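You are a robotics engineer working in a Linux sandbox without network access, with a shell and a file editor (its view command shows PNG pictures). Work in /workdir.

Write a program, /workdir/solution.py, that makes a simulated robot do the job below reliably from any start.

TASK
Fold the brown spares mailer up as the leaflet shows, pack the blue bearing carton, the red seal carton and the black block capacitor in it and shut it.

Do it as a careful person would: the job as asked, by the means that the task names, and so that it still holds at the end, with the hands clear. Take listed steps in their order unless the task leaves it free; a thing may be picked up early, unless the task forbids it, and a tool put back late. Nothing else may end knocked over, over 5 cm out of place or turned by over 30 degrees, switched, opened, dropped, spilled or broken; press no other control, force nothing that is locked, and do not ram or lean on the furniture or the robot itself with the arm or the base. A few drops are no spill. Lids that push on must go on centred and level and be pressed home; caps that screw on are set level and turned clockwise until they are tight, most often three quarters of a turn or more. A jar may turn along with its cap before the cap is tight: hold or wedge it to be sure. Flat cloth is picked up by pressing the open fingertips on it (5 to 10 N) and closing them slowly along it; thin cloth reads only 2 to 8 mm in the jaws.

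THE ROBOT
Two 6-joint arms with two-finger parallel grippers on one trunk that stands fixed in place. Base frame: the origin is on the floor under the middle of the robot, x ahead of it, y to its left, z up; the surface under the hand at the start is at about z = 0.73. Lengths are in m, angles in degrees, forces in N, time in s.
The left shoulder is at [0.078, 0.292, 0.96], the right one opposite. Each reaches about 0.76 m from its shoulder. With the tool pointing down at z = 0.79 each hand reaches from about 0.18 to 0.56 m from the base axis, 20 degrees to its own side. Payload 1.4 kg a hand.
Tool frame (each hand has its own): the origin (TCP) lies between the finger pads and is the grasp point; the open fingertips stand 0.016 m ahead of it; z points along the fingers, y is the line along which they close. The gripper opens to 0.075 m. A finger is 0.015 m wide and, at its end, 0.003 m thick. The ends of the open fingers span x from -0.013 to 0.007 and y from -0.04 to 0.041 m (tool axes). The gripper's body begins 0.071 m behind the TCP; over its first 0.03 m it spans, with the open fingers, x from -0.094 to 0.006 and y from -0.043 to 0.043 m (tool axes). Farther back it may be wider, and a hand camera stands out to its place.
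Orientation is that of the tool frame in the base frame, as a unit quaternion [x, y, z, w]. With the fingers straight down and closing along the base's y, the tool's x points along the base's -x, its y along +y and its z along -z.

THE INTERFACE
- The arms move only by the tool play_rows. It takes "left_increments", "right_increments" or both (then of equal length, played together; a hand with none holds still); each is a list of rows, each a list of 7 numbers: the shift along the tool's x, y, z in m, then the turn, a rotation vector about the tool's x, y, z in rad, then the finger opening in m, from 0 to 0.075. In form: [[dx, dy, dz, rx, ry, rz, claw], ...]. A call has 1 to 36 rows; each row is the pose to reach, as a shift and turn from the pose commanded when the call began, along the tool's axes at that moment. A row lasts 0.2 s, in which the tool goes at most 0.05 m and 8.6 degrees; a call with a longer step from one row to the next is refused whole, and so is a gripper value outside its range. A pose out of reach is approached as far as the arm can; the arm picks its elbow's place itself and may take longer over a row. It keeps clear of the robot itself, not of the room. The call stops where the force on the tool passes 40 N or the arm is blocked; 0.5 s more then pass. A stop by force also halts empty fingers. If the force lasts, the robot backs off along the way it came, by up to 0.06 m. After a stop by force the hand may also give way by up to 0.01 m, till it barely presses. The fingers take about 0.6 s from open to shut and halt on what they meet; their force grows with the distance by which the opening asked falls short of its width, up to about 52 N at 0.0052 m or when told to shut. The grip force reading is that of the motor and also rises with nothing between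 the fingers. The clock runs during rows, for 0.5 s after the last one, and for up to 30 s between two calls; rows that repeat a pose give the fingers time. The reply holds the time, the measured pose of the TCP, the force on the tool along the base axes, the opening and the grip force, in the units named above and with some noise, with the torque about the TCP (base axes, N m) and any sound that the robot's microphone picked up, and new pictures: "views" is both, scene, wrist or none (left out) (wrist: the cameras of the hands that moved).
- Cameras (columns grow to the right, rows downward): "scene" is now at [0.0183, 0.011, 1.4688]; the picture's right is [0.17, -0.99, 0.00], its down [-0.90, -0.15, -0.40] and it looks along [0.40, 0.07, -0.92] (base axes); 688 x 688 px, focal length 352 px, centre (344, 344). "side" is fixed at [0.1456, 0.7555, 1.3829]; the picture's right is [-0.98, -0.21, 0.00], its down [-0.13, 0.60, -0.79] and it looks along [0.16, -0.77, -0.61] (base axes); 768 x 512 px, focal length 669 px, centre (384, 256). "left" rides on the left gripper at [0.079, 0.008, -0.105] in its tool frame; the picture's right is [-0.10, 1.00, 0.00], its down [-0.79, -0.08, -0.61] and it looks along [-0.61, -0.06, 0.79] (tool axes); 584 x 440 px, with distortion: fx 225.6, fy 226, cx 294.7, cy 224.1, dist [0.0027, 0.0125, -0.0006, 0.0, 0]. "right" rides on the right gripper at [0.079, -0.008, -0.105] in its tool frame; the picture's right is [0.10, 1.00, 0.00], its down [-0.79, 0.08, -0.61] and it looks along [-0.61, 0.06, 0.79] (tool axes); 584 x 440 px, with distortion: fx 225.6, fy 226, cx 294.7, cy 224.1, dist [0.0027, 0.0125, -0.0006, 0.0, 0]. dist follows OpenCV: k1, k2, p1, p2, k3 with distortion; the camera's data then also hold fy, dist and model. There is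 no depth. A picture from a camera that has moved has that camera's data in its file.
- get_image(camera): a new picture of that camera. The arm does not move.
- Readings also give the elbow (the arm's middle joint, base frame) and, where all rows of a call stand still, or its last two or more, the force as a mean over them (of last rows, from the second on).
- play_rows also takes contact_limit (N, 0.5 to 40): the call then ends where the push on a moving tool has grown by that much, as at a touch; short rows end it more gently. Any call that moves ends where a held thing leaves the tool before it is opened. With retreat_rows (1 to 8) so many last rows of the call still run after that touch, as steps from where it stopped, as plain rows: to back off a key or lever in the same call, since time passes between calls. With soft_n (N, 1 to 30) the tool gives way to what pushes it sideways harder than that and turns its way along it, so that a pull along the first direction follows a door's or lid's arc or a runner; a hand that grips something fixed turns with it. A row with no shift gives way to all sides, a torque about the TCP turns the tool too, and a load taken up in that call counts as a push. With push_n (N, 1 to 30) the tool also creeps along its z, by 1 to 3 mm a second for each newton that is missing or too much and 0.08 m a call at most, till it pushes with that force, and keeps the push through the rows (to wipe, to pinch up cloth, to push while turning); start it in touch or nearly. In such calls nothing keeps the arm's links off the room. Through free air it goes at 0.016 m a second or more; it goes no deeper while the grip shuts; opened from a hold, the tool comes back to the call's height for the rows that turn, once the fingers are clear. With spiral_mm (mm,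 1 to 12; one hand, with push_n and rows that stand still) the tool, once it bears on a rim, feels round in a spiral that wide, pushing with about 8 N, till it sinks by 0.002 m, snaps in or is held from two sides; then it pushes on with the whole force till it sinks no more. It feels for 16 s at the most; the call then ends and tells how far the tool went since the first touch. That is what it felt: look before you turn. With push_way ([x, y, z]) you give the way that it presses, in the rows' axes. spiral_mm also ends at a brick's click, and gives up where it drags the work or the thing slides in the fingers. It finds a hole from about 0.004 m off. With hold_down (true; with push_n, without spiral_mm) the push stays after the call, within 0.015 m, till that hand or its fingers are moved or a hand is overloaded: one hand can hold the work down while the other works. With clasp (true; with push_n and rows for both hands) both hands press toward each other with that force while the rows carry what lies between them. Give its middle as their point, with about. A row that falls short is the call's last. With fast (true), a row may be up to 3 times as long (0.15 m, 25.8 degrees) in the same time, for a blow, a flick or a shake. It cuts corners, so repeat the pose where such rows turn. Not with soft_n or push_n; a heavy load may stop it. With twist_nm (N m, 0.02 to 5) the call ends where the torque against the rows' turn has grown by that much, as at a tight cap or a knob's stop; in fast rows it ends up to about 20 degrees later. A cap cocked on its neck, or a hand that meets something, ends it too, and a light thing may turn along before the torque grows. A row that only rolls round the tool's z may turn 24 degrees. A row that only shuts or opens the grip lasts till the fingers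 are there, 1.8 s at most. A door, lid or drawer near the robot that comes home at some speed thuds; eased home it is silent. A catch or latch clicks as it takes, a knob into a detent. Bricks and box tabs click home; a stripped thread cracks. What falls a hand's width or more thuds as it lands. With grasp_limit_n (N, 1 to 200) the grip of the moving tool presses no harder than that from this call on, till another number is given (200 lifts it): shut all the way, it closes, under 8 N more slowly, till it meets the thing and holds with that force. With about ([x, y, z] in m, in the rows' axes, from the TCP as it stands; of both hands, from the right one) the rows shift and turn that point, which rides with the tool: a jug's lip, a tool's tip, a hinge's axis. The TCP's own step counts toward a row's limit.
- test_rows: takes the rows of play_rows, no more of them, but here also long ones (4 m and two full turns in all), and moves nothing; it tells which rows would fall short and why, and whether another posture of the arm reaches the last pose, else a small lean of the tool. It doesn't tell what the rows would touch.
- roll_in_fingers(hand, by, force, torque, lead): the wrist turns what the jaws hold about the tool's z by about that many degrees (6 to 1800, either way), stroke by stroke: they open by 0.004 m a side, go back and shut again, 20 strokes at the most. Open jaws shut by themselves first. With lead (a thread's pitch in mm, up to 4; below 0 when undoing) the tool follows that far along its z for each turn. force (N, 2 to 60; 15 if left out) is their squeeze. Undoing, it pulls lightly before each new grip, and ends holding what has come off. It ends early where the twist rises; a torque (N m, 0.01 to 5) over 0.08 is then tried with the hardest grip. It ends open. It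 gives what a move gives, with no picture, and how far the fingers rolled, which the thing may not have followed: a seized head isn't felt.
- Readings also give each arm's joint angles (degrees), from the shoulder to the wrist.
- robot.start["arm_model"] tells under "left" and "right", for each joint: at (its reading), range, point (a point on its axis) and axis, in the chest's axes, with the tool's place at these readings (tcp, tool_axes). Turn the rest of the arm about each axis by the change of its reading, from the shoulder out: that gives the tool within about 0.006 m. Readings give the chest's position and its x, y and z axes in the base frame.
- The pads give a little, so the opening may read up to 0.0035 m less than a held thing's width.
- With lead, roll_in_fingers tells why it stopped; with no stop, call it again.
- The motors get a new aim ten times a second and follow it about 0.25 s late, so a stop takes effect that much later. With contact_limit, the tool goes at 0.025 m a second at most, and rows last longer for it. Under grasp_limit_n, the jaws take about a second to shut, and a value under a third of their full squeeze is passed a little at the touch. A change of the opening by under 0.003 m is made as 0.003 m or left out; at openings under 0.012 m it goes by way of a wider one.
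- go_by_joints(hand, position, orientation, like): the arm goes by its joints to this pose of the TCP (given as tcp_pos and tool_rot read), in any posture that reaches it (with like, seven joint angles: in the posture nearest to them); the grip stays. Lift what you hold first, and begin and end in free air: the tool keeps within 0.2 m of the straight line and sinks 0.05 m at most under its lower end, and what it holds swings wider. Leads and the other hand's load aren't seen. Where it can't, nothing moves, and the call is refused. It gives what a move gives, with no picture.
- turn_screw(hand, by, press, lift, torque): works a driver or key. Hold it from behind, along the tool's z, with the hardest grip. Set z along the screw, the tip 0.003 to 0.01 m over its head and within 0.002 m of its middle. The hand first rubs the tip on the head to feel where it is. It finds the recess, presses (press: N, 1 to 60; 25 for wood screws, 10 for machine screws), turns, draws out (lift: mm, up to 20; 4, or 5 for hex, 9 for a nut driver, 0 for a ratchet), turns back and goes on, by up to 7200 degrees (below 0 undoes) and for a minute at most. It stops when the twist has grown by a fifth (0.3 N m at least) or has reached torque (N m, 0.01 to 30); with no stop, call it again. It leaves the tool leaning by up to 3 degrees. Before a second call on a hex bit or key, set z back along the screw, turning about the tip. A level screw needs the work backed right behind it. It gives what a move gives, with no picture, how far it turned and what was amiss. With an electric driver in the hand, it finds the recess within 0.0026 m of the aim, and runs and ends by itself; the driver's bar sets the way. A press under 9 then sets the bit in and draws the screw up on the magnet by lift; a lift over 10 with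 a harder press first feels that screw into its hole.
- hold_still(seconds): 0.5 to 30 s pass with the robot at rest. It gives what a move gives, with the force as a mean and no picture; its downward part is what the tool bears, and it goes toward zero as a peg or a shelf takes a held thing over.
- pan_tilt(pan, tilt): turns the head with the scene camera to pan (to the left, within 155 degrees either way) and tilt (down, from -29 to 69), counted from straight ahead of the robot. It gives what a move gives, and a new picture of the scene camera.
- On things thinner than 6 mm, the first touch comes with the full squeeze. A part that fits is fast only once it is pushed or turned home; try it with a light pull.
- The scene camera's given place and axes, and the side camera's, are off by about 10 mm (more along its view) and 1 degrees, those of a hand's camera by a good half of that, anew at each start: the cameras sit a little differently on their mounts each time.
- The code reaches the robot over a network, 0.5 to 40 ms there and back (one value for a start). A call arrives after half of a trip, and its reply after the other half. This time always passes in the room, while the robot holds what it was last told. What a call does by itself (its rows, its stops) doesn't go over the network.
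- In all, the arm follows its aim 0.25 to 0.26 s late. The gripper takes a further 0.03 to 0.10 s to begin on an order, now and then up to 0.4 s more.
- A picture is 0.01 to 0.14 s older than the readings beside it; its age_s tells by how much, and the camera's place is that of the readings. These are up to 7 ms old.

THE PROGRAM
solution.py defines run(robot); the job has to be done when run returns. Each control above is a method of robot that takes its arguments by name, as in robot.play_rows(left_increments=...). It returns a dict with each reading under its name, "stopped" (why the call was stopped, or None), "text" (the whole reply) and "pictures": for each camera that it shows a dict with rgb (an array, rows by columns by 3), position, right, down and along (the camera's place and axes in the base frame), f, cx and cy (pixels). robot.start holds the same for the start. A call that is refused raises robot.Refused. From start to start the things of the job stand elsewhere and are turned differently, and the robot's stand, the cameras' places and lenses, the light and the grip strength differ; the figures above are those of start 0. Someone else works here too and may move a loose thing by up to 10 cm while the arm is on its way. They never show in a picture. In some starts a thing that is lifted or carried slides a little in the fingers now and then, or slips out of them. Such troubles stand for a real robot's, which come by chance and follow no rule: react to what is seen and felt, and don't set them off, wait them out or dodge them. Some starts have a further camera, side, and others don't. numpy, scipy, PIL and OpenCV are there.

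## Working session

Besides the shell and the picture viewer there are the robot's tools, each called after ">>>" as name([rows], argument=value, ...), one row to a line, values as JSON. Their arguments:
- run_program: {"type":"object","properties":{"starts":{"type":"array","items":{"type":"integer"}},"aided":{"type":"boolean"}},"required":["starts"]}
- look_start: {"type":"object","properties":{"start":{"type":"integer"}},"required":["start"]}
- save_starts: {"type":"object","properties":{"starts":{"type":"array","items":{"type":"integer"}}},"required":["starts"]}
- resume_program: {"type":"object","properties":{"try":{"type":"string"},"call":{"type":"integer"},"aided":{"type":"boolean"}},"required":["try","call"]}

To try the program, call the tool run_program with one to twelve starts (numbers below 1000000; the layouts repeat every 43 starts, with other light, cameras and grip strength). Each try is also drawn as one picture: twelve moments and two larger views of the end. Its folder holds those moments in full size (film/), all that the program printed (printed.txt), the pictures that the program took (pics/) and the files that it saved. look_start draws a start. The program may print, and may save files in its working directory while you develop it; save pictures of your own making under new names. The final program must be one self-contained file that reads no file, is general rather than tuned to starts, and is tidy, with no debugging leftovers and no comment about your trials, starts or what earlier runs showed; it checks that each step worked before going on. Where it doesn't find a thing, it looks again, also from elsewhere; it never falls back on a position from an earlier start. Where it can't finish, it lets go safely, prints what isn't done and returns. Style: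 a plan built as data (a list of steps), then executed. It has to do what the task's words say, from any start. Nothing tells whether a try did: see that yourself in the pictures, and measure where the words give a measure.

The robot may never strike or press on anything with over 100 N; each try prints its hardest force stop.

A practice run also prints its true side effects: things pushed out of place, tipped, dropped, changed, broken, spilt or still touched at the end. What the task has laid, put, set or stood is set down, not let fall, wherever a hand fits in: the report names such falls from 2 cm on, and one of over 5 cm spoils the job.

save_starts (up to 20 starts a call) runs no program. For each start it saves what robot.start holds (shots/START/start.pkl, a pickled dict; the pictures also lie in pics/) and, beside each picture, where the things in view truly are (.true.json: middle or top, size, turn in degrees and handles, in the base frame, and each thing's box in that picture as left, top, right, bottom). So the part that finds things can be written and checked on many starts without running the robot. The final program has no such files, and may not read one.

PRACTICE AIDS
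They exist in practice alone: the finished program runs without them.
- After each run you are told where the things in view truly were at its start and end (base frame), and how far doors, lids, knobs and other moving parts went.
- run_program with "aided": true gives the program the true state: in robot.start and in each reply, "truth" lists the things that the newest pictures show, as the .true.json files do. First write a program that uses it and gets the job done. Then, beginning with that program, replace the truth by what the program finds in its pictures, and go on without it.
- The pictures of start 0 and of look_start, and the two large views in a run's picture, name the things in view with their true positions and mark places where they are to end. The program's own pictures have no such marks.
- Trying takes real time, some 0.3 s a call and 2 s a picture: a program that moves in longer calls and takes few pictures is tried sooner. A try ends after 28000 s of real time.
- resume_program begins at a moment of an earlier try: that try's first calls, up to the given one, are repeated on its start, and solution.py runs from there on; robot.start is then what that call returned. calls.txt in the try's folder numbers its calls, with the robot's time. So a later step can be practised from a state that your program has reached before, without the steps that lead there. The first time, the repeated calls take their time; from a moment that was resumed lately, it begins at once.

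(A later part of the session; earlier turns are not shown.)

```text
truly, parts that move: brown spares mailer right outer wall turns from 90 (shut) to 0 (open) degrees: -0 at the start, -0 to 90.4 on the way, 89.7 at the end; brown spares mailer left inner wall turns from 90 (shut) to 0 (open) degrees: -0 at the start, -0 to 111 on the way, 99.3 at the end; brown spares mailer left wall top turns from 90 (shut) to 0 (open) degrees: -0 at the start, -0.1 to 98.2 on the way, 80 at the end; brown spares mailer right wall top turns from 90 (shut) to 0 (open) degrees: -0 at the start, -0.1 to 98.3 on the way, 79 at the end; brown spares mailer right back ear turns from 90 (shut) to 0 (open) degrees: 0 at the start, 0 to 172 on the way, 89.5 at the end; brown spares mailer left back ear turns from 90 (shut) to 0 (open) degrees: 0 at the start, -1.7 to 168.6 on the way, 89.5 at the end; brown spares mailer left outer wall turns from 90 (shut) to 0 (open) degrees: -0 at the start, -4.8 to 90.4 on the way, 89.6 at the end; brown spares mailer right inner wall turns from 90 (shut) to 0 (open) degrees: -0 at the start, -0 to 111 on the way, 100.3 at the end
   blu inside 0.57 [-41.   -1.3] 90
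   red inside 0.54 [ 1. -1.] 176
   bla inside 0.49 [43.  -0.4] -174
UNDONE []

start 232: the program ran to its end; ended at 643 s after 465 calls; force stops 0; side effects: none; picture: runs/122_start232/film.png
truly, at the start (base frame, m): brown spares mailer middle [0.414, -0.034, 0.731], turned -107.0 degrees; blue bearing carton middle [0.564, 0.141, 0.738], turned 61.0 degrees; brown spares mailer inside top [0.417, -0.035, 0.733], turned -107.0 degrees; red seal carton middle [0.486, 0.284, 0.74], turned 44.0 degrees; black block capacitor middle [0.46, -0.33, 0.739], turned 111.0 degrees; brown spares mailer right front ear middle [0.303, -0.118, 0.731], turned to -0.0 degrees (shut 90.0, open 0.0); brown spares mailer right outer wall middle [0.378, -0.154, 0.731], turned to -0.0 degrees (shut 90.0, open 0.0); brown spares mailer right wall top middle [0.368, -0.187, 0.731], turned to -0.0 degrees (shut 90.0, open 0.0); brown spares mailer front wall middle [0.334, -0.01, 0.731], turned to 0.0 degrees (shut 90.0, open 0.0); brown spares mailer right inner wall middle [0.358, -0.22, 0.731], turned to -0.0 degrees (shut 90.0, open 0.0); brown spares mailer right back ear middle [0.46, -0.165, 0.731], turned to 0.0 degrees (shut 90.0, open 0.0); brown spares mailer back wall middle [0.493, -0.058, 0.731], turned to -0.0 degrees (shut 90.0, open 0.0); brown spares mailer left front ear middle [0.368, 0.097, 0.731], turned to -0.0 degrees (shut 90.0, open 0.0); brown spares mailer right lid wing middle [0.541, -0.181, 0.731], turned to 0.0 degrees (shut 90.0, open 0.0); brown spares mailer left outer wall middle [0.449, 0.086, 0.731], turned to -0.0 degrees (shut 90.0, open 0.0); brown spares mailer lid middle [0.571, -0.081, 0.731], turned to -0.0 degrees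 (shut 90.0, open 0.0)
truly, at the end (base frame, m): brown spares mailer middle [0.379, 0.002, 0.731], turned -88.0 degrees; blue bearing carton middle [0.375, 0.045, 0.741], turned 92.0 degrees; brown spares mailer inside top [0.383, 0.002, 0.733], turned -88.0 degrees; red seal carton middle [0.38, 0.001, 0.743], turned -1.0 degrees; black block capacitor middle [0.381, -0.045, 0.742], turned 1.0 degrees; brown spares mailer right wall top middle [0.383, -0.089, 0.795], turned to 80.6 degrees (shut 90.0, open 0.0); brown spares mailer left wall top middle [0.375, 0.092, 0.795], turned to 80.0 degrees (shut 90.0, open 0.0); brown spares mailer right front ear middle [0.353, -0.09, 0.762], turned to 89.5 degrees (shut 90.0, open 0.0); brown spares mailer left front ear middle [0.346, 0.09, 0.762], turned to 89.5 degrees (shut 90.0, open 0.0); brown spares mailer right outer wall middle [0.383, -0.092, 0.763], turned to 89.6 degrees (shut 90.0, open 0.0); brown spares mailer left outer wall middle [0.375, 0.095, 0.763], turned to 89.6 degrees (shut 90.0, open 0.0); brown spares mailer right inner wall middle [0.383, -0.085, 0.765], turned to 98.7 degrees (shut 90.0, open 0.0); brown spares mailer left inner wall middle [0.375, 0.088, 0.765], turned to 99.3 degrees (shut 90.0, open 0.0); brown spares mailer right lid wing middle [0.384, -0.075, 0.77], turned to 103.2 degrees (shut 90.0, open 0.0); brown spares mailer left lid wing middle [0.377, 0.079, 0.77], turned to 101.7 degrees (shut 90.0, open 0.0); brown spares mailer left back ear middle [0.404, 0.093, 0.761], turned to 89.5 degrees (shut 90.0, open 0.0)
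truly, parts that move: brown spares mailer right front ear turns from 90 (shut) to 0 (open) degrees: -0 at the start, -0 to 172 on the way, 89.5 at the end; brown spares mailer right outer wall turns from 90 (shut) to 0 (open) degrees: -0 at the start, -0 to 90.4 on the way, 89.6 at the end; brown spares mailer right wall top turns from 90 (shut) to 0 (open) degrees: -0 at the start, -0.1 to 98 on the way, 80.6 at the end; brown spares mailer front wall turns from 90 (shut) to 0 (open) degrees: 0 at the start, -27.5 to 89.5 on the way, 89.2 at the end; brown spares mailer right inner wall turns from 90 (shut) to 0 (open) degrees: -0 at the start, -0 to 110.6 on the way, 98.7 at the end; brown spares mailer right back ear turns from 90 (shut) to 0 (open) degrees: 0 at the start, 0 to 168.6 on the way, 89.5 at the end; brown spares mailer back wall turns from 90 (shut) to 0 (open) degrees: -0 at the start, -0 to 138.7 on the way, 91.2 at the end; brown spares mailer left front ear turns from 90 (shut) to 0 (open) degrees: -0 at the start, -0 to 172 on the way, 89.5 at the end
3 [36-47] FAIL 416,-38,-107 :: move the blue bearing carton aside: the hand missed the blue bearing carton
   blu inside 0.46 [-43.    0.6] 91
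   red inside 0.46 [ 5. -1.] 91
   bla inside 0.42 [47.   1.3] -180
UNDONE []

start 233: the program ran to its end; ended at 655 s after 471 calls; force stops 0; side effects: none; picture: runs/122_start233/film.png
truly, at the start (base frame, m): brown spares mailer middle [0.427, 0.117, 0.731], turned -97.0 degrees; blue bearing carton middle [0.721, 0.392, 0.738], turned -114.0 degrees; brown spares mailer inside top [0.431, 0.116, 0.733], turned -97.0 degrees; red seal carton middle [0.4, 0.484, 0.74], turned 81.0 degrees; black block capacitor middle [0.441, -0.261, 0.739], turned -56.0 degrees; brown spares mailer left front ear middle [0.359, 0.238, 0.731], turned to -0.0 degrees (shut 90.0, open 0.0); brown spares mailer left wall top middle [0.445, 0.276, 0.731], turned to -0.0 degrees (shut 90.0, open 0.0); brown spares mailer left outer wall middle [0.441, 0.241, 0.731], turned to -0.0 degrees (shut 90.0, open 0.0); brown spares mailer right front ear middle [0.333, 0.014, 0.731], turned to -0.0 degrees (shut 90.0, open 0.0); brown spares mailer left inner wall middle [0.449, 0.309, 0.731], turned to -0.0 degrees (shut 90.0, open 0.0); brown spares mailer front wall middle [0.345, 0.126, 0.731], turned to -0.0 degrees (shut 90.0, open 0.0); brown spares mailer right wall top middle [0.409, -0.042, 0.731], turned to -0.0 degrees (shut 90.0, open 0.0); brown spares mailer right outer wall middle [0.413, -0.007, 0.731], turned to -0.0 degrees (shut 90.0, open 0.0); brown spares mailer right inner wall middle [0.405, -0.076, 0.731], turned to -0.0 degrees (shut 90.0, open 0.0); brown spares mailer left back ear middle [0.521, 0.219, 0.731], turned to 0.0 degrees (shut 90.0, open 0.0); brown spares mailer right back ear middle [0.495, -0.004, 0.731], turned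 to 0.0 degrees (shut 90.0, open 0.0)
truly, at the end (base frame, m): brown spares mailer middle [0.38, 0.004, 0.731], turned -87.0 degrees; blue bearing carton middle [0.373, 0.051, 0.741], turned -89.0 degrees; red seal carton middle [0.376, 0.006, 0.743], turned 89.0 degrees; black block capacitor middle [0.381, -0.04, 0.742], turned -178.0 degrees; brown spares mailer right wall top middle [0.385, -0.086, 0.795], turned to 81.6 degrees (shut 90.0, open 0.0); brown spares mailer left wall top middle [0.376, 0.094, 0.795], turned to 80.9 degrees (shut 90.0, open 0.0); brown spares mailer right front ear middle [0.355, -0.087, 0.762], turned to 89.5 degrees (shut 90.0, open 0.0); brown spares mailer left front ear middle [0.347, 0.093, 0.762], turned to 89.5 degrees (shut 90.0, open 0.0); brown spares mailer right outer wall middle [0.385, -0.089, 0.763], turned to 89.6 degrees (shut 90.0, open 0.0); brown spares mailer left outer wall middle [0.376, 0.097, 0.763], turned to 89.6 degrees (shut 90.0, open 0.0); brown spares mailer right inner wall middle [0.385, -0.082, 0.765], turned to 97.7 degrees (shut 90.0, open 0.0); brown spares mailer left inner wall middle [0.376, 0.09, 0.765], turned to 98.3 degrees (shut 90.0, open 0.0); brown spares mailer right lid wing middle [0.385, -0.072, 0.77], turned to 103.2 degrees (shut 90.0, open 0.0); brown spares mailer left lid wing middle [0.378, 0.083, 0.769], turned to 98.3 degrees (shut 90.0, open 0.0); brown spares mailer left back ear middle [0.404, 0.095, 0.761], turned to 89.5 degrees (shut 90.0, open 0.0); brown spares mailer right back ear middle [0.413, -0.085, 0.761], turned to 89.5 degrees (shut 90.0, open 0.0)
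truly, parts that move: brown spares mailer left front ear turns from 90 (shut) to 0 (open) degrees: -0 at the start, -0 to 171.9 on the way, 89.5 at the end; brown spares mailer left wall top turns from 90 (shut) to 0 (open) degrees: -0 at the start, -0 to 98.2 on the way, 80.9 at the end; brown spares mailer left outer wall turns from 90 (shut) to 0 (open) degrees: -0 at the start, -4.2 to 90.4 on the way, 89.6 at the end; brown spares mailer right front ear turns from 90 (shut) to 0 (open) degrees: -0 at the start, -0 to 172 on the way, 89.5 at the end; brown spares mailer left inner wall turns from 90 (shut) to 0 (open) degrees: -0 at the start, -0 to 111.1 on the way, 98.3 at the end; brown spares mailer front wall turns from 90 (shut) to 0 (open) degrees: -0 at the start, -25.9 to 90.1 on the way, 89.2 at the end; brown spares mailer right wall top turns from 90 (shut) to 0 (open) degrees: -0 at the start, -0.1 to 98.3 on the way, 81.6 at the end; brown spares mailer right outer wall turns from 90 (shut) to 0 (open) degrees: -0 at the start, -0 to 90.4 on the way, 89.6 at the end
19 [323-338] FAIL 384,1,-90 lid-0 :: pack the blue bearing carton: the hand missed the blue bearing carton
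   blu inside -0.30 [ 15.3 -70.9] 90
   blu inside 0.56 [-41.   -3.2] 90
   red inside 0.45 [ 3. -3.] 175
   bla inside 0.44 [41.   3.2] 175
UNDONE []

start 234: the program ran to its end; ended at 633 s after 468 calls; force stops 0; side effects: none; picture: runs/122_start234/film.png
truly, at the start (base frame, m): brown spares mailer middle [0.453, 0.036, 0.731], turned -65.0 degrees; blue bearing carton middle [0.46, 0.246, 0.738], turned -89.0 degrees; brown spares mailer inside top [0.456, 0.038, 0.733], turned -65.0 degrees; red seal carton middle [0.496, 0.316, 0.74], turned -172.0 degrees; black block capacitor middle [0.449, -0.331, 0.739], turned 60.0 degrees; brown spares mailer right front ear middle [0.427, -0.1, 0.731], turned to -0.0 degrees (shut 90.0, open 0.0); brown spares mailer left inner wall middle [0.37, 0.212, 0.731], turned to -0.0 degrees (shut 90.0, open 0.0); brown spares mailer left wall top middle [0.385, 0.181, 0.731], turned to -0.0 degrees (shut 90.0, open 0.0); brown spares mailer front wall middle [0.378, 0.001, 0.731], turned to 0.0 degrees (shut 90.0, open 0.0); brown spares mailer left outer wall middle [0.4, 0.149, 0.731], turned to -0.0 degrees (shut 90.0, open 0.0); brown spares mailer left front ear middle [0.331, 0.103, 0.731], turned to -0.0 degrees (shut 90.0, open 0.0); brown spares mailer left back ear middle [0.479, 0.173, 0.731], turned to 0.0 degrees (shut 90.0, open 0.0); brown spares mailer right outer wall middle [0.506, -0.077, 0.731], turned to -0.0 degrees (shut 90.0, open 0.0); brown spares mailer right wall top middle [0.521, -0.108, 0.731], turned to -0.0 degrees (shut 90.0, open 0.0); brown spares mailer right inner wall middle [0.535, -0.139, 0.731], turned to -0.0 degrees (shut 90.0, open 0.0); brown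 spares mailer left lid wing middle [0.557, 0.201, 0.731], turned to 0.0 degrees (shut 90.0, open 0.0)
truly, at the end (base frame, m): brown spares mailer middle [0.377, 0.002, 0.731], turned -89.0 degrees; blue bearing carton middle [0.375, 0.049, 0.741], turned -92.0 degrees; brown spares mailer inside top [0.381, 0.002, 0.733], turned -89.0 degrees; black block capacitor middle [0.375, -0.041, 0.742], turned 0.0 degrees; brown spares mailer right wall top middle [0.378, -0.088, 0.795], turned to 81.2 degrees (shut 90.0, open 0.0); brown spares mailer left wall top middle [0.375, 0.092, 0.795], turned to 80.1 degrees (shut 90.0, open 0.0); brown spares mailer right outer wall middle [0.378, -0.091, 0.763], turned to 89.6 degrees (shut 90.0, open 0.0); brown spares mailer left front ear middle [0.346, 0.092, 0.762], turned to 89.5 degrees (shut 90.0, open 0.0); brown spares mailer right inner wall middle [0.378, -0.084, 0.765], turned to 98.1 degrees (shut 90.0, open 0.0); brown spares mailer right lid wing middle [0.379, -0.074, 0.77], turned to 103.2 degrees (shut 90.0, open 0.0); brown spares mailer left outer wall middle [0.375, 0.096, 0.763], turned to 89.6 degrees (shut 90.0, open 0.0); brown spares mailer left inner wall middle [0.375, 0.089, 0.765], turned to 99.2 degrees (shut 90.0, open 0.0); brown spares mailer left lid wing middle [0.377, 0.081, 0.77], turned to 98.7 degrees (shut 90.0, open 0.0); brown spares mailer left back ear middle [0.404, 0.093, 0.761], turned to 89.5 degrees (shut 90.0, open 0.0); brown spares mailer lid middle [0.377, 0.002, 0.792], turned to 91.3 degrees (shut 90.0, open 0.0); brown spares mailer front wall middle [0.325, 0.002, 0.763], turned to 89.2 degrees (shut 90.0, open 0.0)
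truly, parts that move: brown spares mailer right front ear turns from 90 (shut) to 0 (open) degrees: -0 at the start, -0 to 172 on the way, 89.4 at the end; brown spares mailer left inner wall turns from 90 (shut) to 0 (open) degrees: -0 at the start, -0 to 111.1 on the way, 99.2 at the end; brown spares mailer left wall top turns from 90 (shut) to 0 (open) degrees: -0 at the start, -0.1 to 98.1 on the way, 80.1 at the end; brown spares mailer front wall turns from 90 (shut) to 0 (open) degrees: 0 at the start, -26.1 to 89.5 on the way, 89.2 at the end; brown spares mailer left outer wall turns from 90 (shut) to 0 (open) degrees: -0 at the start, -4.9 to 90.4 on the way, 89.6 at the end; brown spares mailer left front ear turns from 90 (shut) to 0 (open) degrees: -0 at the start, -0 to 172 on the way, 89.5 at the end; brown spares mailer left back ear turns from 90 (shut) to 0 (open) degrees: 0 at the start, -0.1 to 169.5 on the way, 89.5 at the end; brown spares mailer right outer wall turns from 90 (shut) to 0 (open) degrees: -0 at the start, -0 to 90.4 on the way, 89.6 at the end
   blu inside 0.61 [-41.   1.] 90
   red inside 0.55 [ 5. -1.] 95
   bla inside 0.41 [43.  1.] 175
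UNDONE []

start 235: the program ran to its end; ended at 662 s after 481 calls; force stops 0; side effects: none; picture: runs/122_start235/film.png
truly, at the start (base frame, m): brown spares mailer middle [0.278, 0.091, 0.731], turned -99.0 degrees; blue bearing carton middle [0.234, 0.34, 0.738], turned 145.0 degrees; brown spares mailer inside top [0.282, 0.091, 0.733], turned -99.0 degrees; red seal carton middle [0.424, 0.275, 0.74], turned 75.0 degrees; black block capacitor middle [0.4, -0.139, 0.739], turned 51.0 degrees; brown spares mailer right outer wall middle [0.258, -0.032, 0.731], turned to -0.0 degrees (shut 90.0, open 0.0); brown spares mailer right back ear middle [0.34, -0.033, 0.731], turned to 0.0 degrees (shut 90.0, open 0.0); brown spares mailer right wall top middle [0.252, -0.067, 0.731], turned to -0.0 degrees (shut 90.0, open 0.0); brown spares mailer right front ear middle [0.179, -0.006, 0.731], turned to -0.0 degrees (shut 90.0, open 0.0); brown spares mailer back wall middle [0.36, 0.078, 0.731], turned to -0.0 degrees (shut 90.0, open 0.0); brown spares mailer right inner wall middle [0.246, -0.1, 0.731], turned to -0.0 degrees (shut 90.0, open 0.0); brown spares mailer front wall middle [0.197, 0.105, 0.731], turned to 0.0 degrees (shut 90.0, open 0.0); brown spares mailer right lid wing middle [0.423, -0.039, 0.731], turned to 0.0 degrees (shut 90.0, open 0.0); brown spares mailer lid middle [0.44, 0.064, 0.731], turned to -0.0 degrees (shut 90.0, open 0.0); brown spares mailer left inner wall middle [0.31, 0.282, 0.731], turned to -0.0 degrees (shut 90.0, open 0.0); brown spares mailer left wall top middle [0.304, 0.249, 0.731], turned to -0.0 degrees (shut 90.0, open 0.0)
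truly, at the end (base frame, m): brown spares mailer middle [0.388, 0.002, 0.731], turned -86.0 degrees; blue bearing carton middle [0.387, 0.048, 0.741], turned -179.0 degrees; red seal carton middle [0.391, 0.005, 0.743], turned 88.0 degrees; black block capacitor middle [0.393, -0.042, 0.742], turned 5.0 degrees; brown spares mailer right wall top middle [0.395, -0.088, 0.795], turned to 80.9 degrees (shut 90.0, open 0.0); brown spares mailer left wall top middle [0.382, 0.092, 0.795], turned to 80.3 degrees (shut 90.0, open 0.0); brown spares mailer right front ear middle [0.366, -0.09, 0.762], turned to 89.5 degrees (shut 90.0, open 0.0); brown spares mailer left front ear middle [0.352, 0.09, 0.762], turned to 89.5 degrees (shut 90.0, open 0.0); brown spares mailer right outer wall middle [0.395, -0.091, 0.763], turned to 89.6 degrees (shut 90.0, open 0.0); brown spares mailer right inner wall middle [0.395, -0.084, 0.765], turned to 98.3 degrees (shut 90.0, open 0.0); brown spares mailer left outer wall middle [0.381, 0.095, 0.763], turned to 89.6 degrees (shut 90.0, open 0.0); brown spares mailer right lid wing middle [0.395, -0.074, 0.77], turned to 103.2 degrees (shut 90.0, open 0.0); brown spares mailer left inner wall middle [0.382, 0.088, 0.765], turned to 99.0 degrees (shut 90.0, open 0.0); brown spares mailer left lid wing middle [0.384, 0.08, 0.77], turned to 99.2 degrees (shut 90.0, open 0.0); brown spares mailer right back ear middle [0.423, -0.086, 0.761], turned to 89.5 degrees (shut 90.0, open 0.0); brown spares mailer left back ear middle [0.41, 0.094, 0.761], turned to 89.5 degrees (shut 90.0, open 0.0)
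truly, parts that move: brown spares mailer right outer wall turns from 90 (shut) to 0 (open) degrees: -0 at the start, -0 to 90.4 on the way, 89.6 at the end; brown spares mailer right back ear turns from 90 (shut) to 0 (open) degrees: 0 at the start, 0 to 171.3 on the way, 89.5 at the end; brown spares mailer right wall top turns from 90 (shut) to 0 (open) degrees: -0 at the start, -0.1 to 98.2 on the way, 80.9 at the end; brown spares mailer right front ear turns from 90 (shut) to 0 (open) degrees: -0 at the start, -0 to 172 on the way, 89.5 at the end; brown spares mailer back wall turns from 90 (shut) to 0 (open) degrees: -0 at the start, -0 to 139 on the way, 91.2 at the end; brown spares mailer right inner wall turns from 90 (shut) to 0 (open) degrees: -0 at the start, -0 to 108.8 on the way, 98.3 at the end; brown spares mailer front wall turns from 90 (shut) to 0 (open) degrees: 0 at the start, -27.8 to 90.7 on the way, 89.2 at the end; brown spares mailer right lid wing turns from 90 (shut) to 0 (open) degrees: 0 at the start, 0 to 172 on the way, 103.2 at the end
19 [302-317] FAIL 383,0,-90 lid-6 :: pack the blue bearing carton: the blue bearing carton slipped out
   blu inside -0.12 [-10.6 -73.1] 125
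   blu inside 0.60 [-41.    0.8] 90
20 [348-363] FAIL 383,1,-90 lid-7 :: pack the red seal carton: the red seal carton slipped out
   red inside -0.12 [-14.7 -73.1] 135
   red inside 0.48 [5. 1.] 95
   bla inside 0.32 [41.   3.1] -170
UNDONE []

start 236: the program ran to its end; ended at 652 s after 483 calls; force stops 0; side effects: none; picture: runs/122_start236/film.png
truly, at the start (base frame, m): brown spares mailer middle [0.249, -0.035, 0.731], turned -95.0 degrees; blue bearing carton middle [0.517, 0.211, 0.738], turned 1.0 degrees; brown spares mailer inside top [0.253, -0.035, 0.733], turned -95.0 degrees; red seal carton middle [0.387, 0.171, 0.74], turned 29.0 degrees; black block capacitor middle [0.236, -0.428, 0.739], turned 103.0 degrees; brown spares mailer left inner wall middle [0.265, 0.158, 0.731], turned to -0.0 degrees (shut 90.0, open 0.0); brown spares mailer left wall top middle [0.263, 0.124, 0.731], turned to -0.0 degrees (shut 90.0, open 0.0); large former block middle [0.27, 0.44, 0.736], turned -8.0 degrees; brown spares mailer left outer wall middle [0.26, 0.09, 0.731], turned to -0.0 degrees (shut 90.0, open 0.0); brown spares mailer left front ear middle [0.177, 0.084, 0.731], turned to -0.0 degrees (shut 90.0, open 0.0); brown spares mailer left back ear middle [0.34, 0.07, 0.731], turned to 0.0 degrees (shut 90.0, open 0.0); steel clamp collar middle [0.395, 0.455, 0.735], turned -90.0 degrees; brown spares mailer right back ear middle [0.321, -0.154, 0.731], turned to 0.0 degrees (shut 90.0, open 0.0); brown spares mailer right outer wall middle [0.239, -0.16, 0.731], turned to -0.0 degrees (shut 90.0, open 0.0); brown spares mailer right wall top middle [0.236, -0.194, 0.731], turned to -0.0 degrees (shut 90.0, open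 0.0); small former block middle [0.28, 0.54, 0.736], turned 8.0 degrees
truly, at the end (base frame, m): brown spares mailer middle [0.378, 0.004, 0.731], turned -85.0 degrees; blue bearing carton middle [0.372, 0.048, 0.741], turned 5.0 degrees; brown spares mailer inside top [0.382, 0.005, 0.733], turned -85.0 degrees; red seal carton middle [0.379, 0.005, 0.743], turned 4.0 degrees; black block capacitor middle [0.38, -0.041, 0.742], turned -175.0 degrees; brown spares mailer right wall top middle [0.386, -0.085, 0.795], turned to 79.6 degrees (shut 90.0, open 0.0); brown spares mailer left wall top middle [0.37, 0.094, 0.795], turned to 81.8 degrees (shut 90.0, open 0.0); brown spares mailer right front ear middle [0.357, -0.088, 0.762], turned to 89.5 degrees (shut 90.0, open 0.0); large former block middle [0.27, 0.44, 0.736], turned -8.0 degrees; brown spares mailer left front ear middle [0.341, 0.092, 0.762], turned to 89.5 degrees (shut 90.0, open 0.0); brown spares mailer right outer wall middle [0.386, -0.089, 0.763], turned to 89.6 degrees (shut 90.0, open 0.0); brown spares mailer left outer wall middle [0.37, 0.098, 0.763], turned to 89.6 degrees (shut 90.0, open 0.0); brown spares mailer right inner wall middle [0.385, -0.082, 0.765], turned to 99.6 degrees (shut 90.0, open 0.0); brown spares mailer left inner wall middle [0.371, 0.091, 0.765], turned to 97.5 degrees (shut 90.0, open 0.0); brown spares mailer right lid wing middle [0.386, -0.072, 0.77], turned to 103.2 degrees (shut 90.0, open 0.0); brown spares mailer left lid wing middle [0.373, 0.082, 0.77], turned to 101.5 degrees (shut 90.0, open 0.0)
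truly, parts that move: brown spares mailer left inner wall turns from 90 (shut) to 0 (open) degrees: -0 at the start, -0 to 110.9 on the way, 97.5 at the end; brown spares mailer left wall top turns from 90 (shut) to 0 (open) degrees: -0 at the start, -0.1 to 98 on the way, 81.8 at the end; brown spares mailer left outer wall turns from 90 (shut) to 0 (open) degrees: -0 at the start, -4.9 to 90.4 on the way, 89.6 at the end; brown spares mailer left front ear turns from 90 (shut) to 0 (open) degrees: -0 at the start, -0 to 172 on the way, 89.5 at the end; brown spares mailer left back ear turns from 90 (shut) to 0 (open) degrees: 0 at the start, -0.3 to 169 on the way, 89.5 at the end; brown spares mailer right back ear turns from 90 (shut) to 0 (open) degrees: 0 at the start, 0 to 169.3 on the way, 89.5 at the end; brown spares mailer right outer wall turns from 90 (shut) to 0 (open) degrees: -0 at the start, -0 to 90.4 on the way, 89.6 at the end; brown spares mailer right wall top turns from 90 (shut) to 0 (open) degrees: -0 at the start, -0.1 to 98 on the way, 79.6 at the end
   blu inside 0.56 [-41.   -1.8] 91
   red inside 0.58 [ 5.  -0.9] 96
   bla inside 0.40 [43.  -0.4] -179
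UNDONE []

start 237: the program ran to its end; ended at 624 s after 457 calls; force stops 0; side effects: none; picture: runs/122_start237/film.png
truly, at the start (base frame, m): brown spares mailer middle [0.32, 0.029, 0.731], turned -118.0 degrees; blue bearing carton middle [0.294, 0.389, 0.738], turned 175.0 degrees; brown spares mailer inside top [0.323, 0.027, 0.733], turned -118.0 degrees; red seal carton middle [0.549, 0.314, 0.74], turned 79.0 degrees; black block capacitor middle [0.476, -0.25, 0.739], turned -111.0 degrees; brown spares mailer right outer wall middle [0.26, -0.081, 0.731], turned to -0.0 degrees (shut 90.0, open 0.0); brown spares mailer right front ear middle [0.195, -0.031, 0.731], turned to -0.0 degrees (shut 90.0, open 0.0); brown spares mailer front wall middle [0.247, 0.068, 0.731], turned to 0.0 degrees (shut 90.0, open 0.0); brown spares mailer right wall top middle [0.244, -0.112, 0.731], turned to -0.0 degrees (shut 90.0, open 0.0); brown spares mailer right back ear middle [0.338, -0.109, 0.731], turned to 0.0 degrees (shut 90.0, open 0.0); brown spares mailer back wall middle [0.393, -0.01, 0.731], turned to -0.0 degrees (shut 90.0, open 0.0); brown spares mailer right inner wall middle [0.228, -0.142, 0.731], turned to -0.0 degrees (shut 90.0, open 0.0); brown spares mailer right lid wing middle [0.415, -0.141, 0.731], turned to 0.0 degrees (shut 90.0, open 0.0); brown spares mailer left front ear middle [0.301, 0.167, 0.731], turned to -0.0 degrees (shut 90.0, open 0.0); brown spares mailer left outer wall middle [0.379, 0.139, 0.731], turned to -0.0 degrees (shut 90.0, open 0.0); brown spares mailer lid middle [0.465, -0.049, 0.731], turned to -0.0 degrees (shut 90.0, open 0.0)
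truly, at the end (base frame, m): brown spares mailer middle [0.381, -0.008, 0.731], turned -89.0 degrees; blue bearing carton middle [0.373, 0.038, 0.741], turned 91.0 degrees; brown spares mailer inside top [0.385, -0.008, 0.733], turned -89.0 degrees; red seal carton middle [0.382, -0.007, 0.743], turned 86.0 degrees; black block capacitor middle [0.383, -0.054, 0.742], turned -179.0 degrees; brown spares mailer right wall top middle [0.382, -0.098, 0.795], turned to 80.6 degrees (shut 90.0, open 0.0); brown spares mailer left wall top middle [0.38, 0.082, 0.795], turned to 79.4 degrees (shut 90.0, open 0.0); brown spares mailer right front ear middle [0.353, -0.099, 0.762], turned to 89.5 degrees (shut 90.0, open 0.0); brown spares mailer left front ear middle [0.35, 0.082, 0.762], turned to 89.5 degrees (shut 90.0, open 0.0); brown spares mailer right outer wall middle [0.382, -0.102, 0.763], turned to 89.6 degrees (shut 90.0, open 0.0); brown spares mailer right inner wall middle [0.382, -0.094, 0.765], turned to 98.7 degrees (shut 90.0, open 0.0); brown spares mailer left outer wall middle [0.379, 0.085, 0.763], turned to 89.7 degrees (shut 90.0, open 0.0); brown spares mailer left inner wall middle [0.38, 0.078, 0.765], turned to 99.8 degrees (shut 90.0, open 0.0); brown spares mailer right lid wing middle [0.383, -0.085, 0.77], turned to 103.2 degrees (shut 90.0, open 0.0); brown spares mailer left lid wing middle [0.381, 0.071, 0.769], turned to 98.4 degrees (shut 90.0, open 0.0); brown spares mailer right back ear middle [0.41, -0.098, 0.761], turned to 89.5 degrees (shut 90.0, open 0.0)
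truly, parts that move: brown spares mailer right outer wall turns from 90 (shut) to 0 (open) degrees: -0 at the start, -0 to 90.4 on the way, 89.6 at the end; brown spares mailer right front ear turns from 90 (shut) to 0 (open) degrees: -0 at the start, -0 to 172 on the way, 89.5 at the end; brown spares mailer front wall turns from 90 (shut) to 0 (open) degrees: 0 at the start, -26.6 to 90 on the way, 89.2 at the end; brown spares mailer right wall top turns from 90 (shut) to 0 (open) degrees: -0 at the start, -0.1 to 98.1 on the way, 80.6 at the end; brown spares mailer right back ear turns from 90 (shut) to 0 (open) degrees: 0 at the start, 0 to 171.3 on the way, 89.5 at the end; brown spares mailer back wall turns from 90 (shut) to 0 (open) degrees: -0 at the start, -0 to 138.8 on the way, 91.2 at the end; brown spares mailer right inner wall turns from 90 (shut) to 0 (open) degrees: -0 at the start, -0 to 109.7 on the way, 98.7 at the end; brown spares mailer right lid wing turns from 90 (shut) to 0 (open) degrees: 0 at the start, 0 to 172 on the way, 103.2 at the end
5 [36-49] FAIL 315,34,-117 :: move the black block capacitor aside: the hand missed the black block capacitor
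   [221] REACH left  row 1 (row 1: the arm can't take that pose from this posture; short by 0.0 m and 3.0 degrees)
   blu inside 0.54 [-41.  -3.] 90
   red inside 0.30 [1. 1.] 95
   bla inside 0.20 [43.   5.2] -180
UNDONE []

start 238: the program ran to its end; ended at 607 s after 456 calls; force stops 0; side effects: none; picture: runs/122_start238/film.png
truly, at the start (base frame, m): brown spares mailer middle [0.347, -0.127, 0.731], turned -111.0 degrees; blue bearing carton middle [0.569, 0.077, 0.738], turned 22.0 degrees; brown spares mailer inside top [0.35, -0.128, 0.733], turned -111.0 degrees; red seal carton middle [0.49, 0.145, 0.74], turned 141.0 degrees; black block capacitor middle [0.364, -0.419, 0.739], turned -123.0 degrees; small former block middle [0.38, 0.49, 0.736], turned 8.0 degrees; brown spares mailer right back ear middle [0.381, -0.261, 0.731], turned to 0.0 degrees (shut 90.0, open 0.0); large former block middle [0.37, 0.39, 0.736], turned -8.0 degrees; brown spares mailer right outer wall middle [0.301, -0.243, 0.731], turned to -0.0 degrees (shut 90.0, open 0.0); brown spares mailer right wall top middle [0.288, -0.276, 0.731], turned to -0.0 degrees (shut 90.0, open 0.0); brown spares mailer right inner wall middle [0.276, -0.307, 0.731], turned to -0.0 degrees (shut 90.0, open 0.0); brown spares mailer right lid wing middle [0.461, -0.285, 0.731], turned to 0.0 degrees (shut 90.0, open 0.0); steel clamp collar middle [0.495, 0.405, 0.735], turned -90.0 degrees; brown spares mailer back wall middle [0.424, -0.157, 0.731], turned to -0.0 degrees (shut 90.0, open 0.0); brown spares mailer right front ear middle [0.23, -0.202, 0.731], turned to -0.0 degrees (shut 90.0, open 0.0); medium former block middle [0.53, 0.495, 0.736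], turned 0.0 degrees
truly, at the end (base frame, m): brown spares mailer middle [0.378, -0.012, 0.731], turned -89.0 degrees; blue bearing carton middle [0.376, 0.032, 0.741], turned 0.0 degrees; brown spares mailer inside top [0.382, -0.012, 0.733], turned -89.0 degrees; red seal carton middle [0.377, -0.015, 0.743], turned 180.0 degrees; black block capacitor middle [0.376, -0.06, 0.742], turned -179.0 degrees; brown spares mailer right wall top middle [0.379, -0.102, 0.795], turned to 80.1 degrees (shut 90.0, open 0.0); brown spares mailer left wall top middle [0.377, 0.078, 0.795], turned to 80.0 degrees (shut 90.0, open 0.0); large former block middle [0.37, 0.39, 0.736], turned -8.0 degrees; brown spares mailer right front ear middle [0.35, -0.102, 0.762], turned to 89.5 degrees (shut 90.0, open 0.0); brown spares mailer left front ear middle [0.348, 0.078, 0.762], turned to 89.5 degrees (shut 90.0, open 0.0); brown spares mailer right outer wall middle [0.379, -0.105, 0.763], turned to 89.6 degrees (shut 90.0, open 0.0); brown spares mailer right inner wall middle [0.379, -0.098, 0.765], turned to 99.2 degrees (shut 90.0, open 0.0); brown spares mailer left outer wall middle [0.377, 0.082, 0.763], turned to 89.6 degrees (shut 90.0, open 0.0); brown spares mailer right lid wing middle [0.381, -0.088, 0.77], turned to 103.2 degrees (shut 90.0, open 0.0); brown spares mailer left inner wall middle [0.377, 0.075, 0.765], turned to 99.2 degrees (shut 90.0, open 0.0); brown spares mailer left lid wing middle [0.378, 0.067, 0.769], turned to 98.8 degrees (shut 90.0, open 0.0)
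truly, parts that move: brown spares mailer right back ear turns from 90 (shut) to 0 (open) degrees: 0 at the start, 0 to 168.3 on the way, 89.5 at the end; brown spares mailer right outer wall turns from 90 (shut) to 0 (open) degrees: -0 at the start, -0 to 90.4 on the way, 89.6 at the end; brown spares mailer right wall top turns from 90 (shut) to 0 (open) degrees: -0 at the start, -0.1 to 98.1 on the way, 80.1 at the end; brown spares mailer right inner wall turns from 90 (shut) to 0 (open) degrees: -0 at the start, -0 to 110.2 on the way, 99.2 at the end; brown spares mailer right lid wing turns from 90 (shut) to 0 (open) degrees: 0 at the start, 0 to 172 on the way, 103.2 at the end; brown spares mailer back wall turns from 90 (shut) to 0 (open) degrees: -0 at the start, -0 to 138.9 on the way, 91.2 at the end; brown spares mailer right front ear turns from 90 (shut) to 0 (open) degrees: -0 at the start, -0 to 172 on the way, 89.5 at the end; brown spares mailer front wall turns from 90 (shut) to 0 (open) degrees: 0 at the start, -26.8 to 91 on the way, 89.2 at the end
   blu inside 0.60 [-41.    0.3] 91
   red inside 0.54 [3.  1.1] 176
   bla inside 0.48 [43.1 -2.1] -174
UNDONE []
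```

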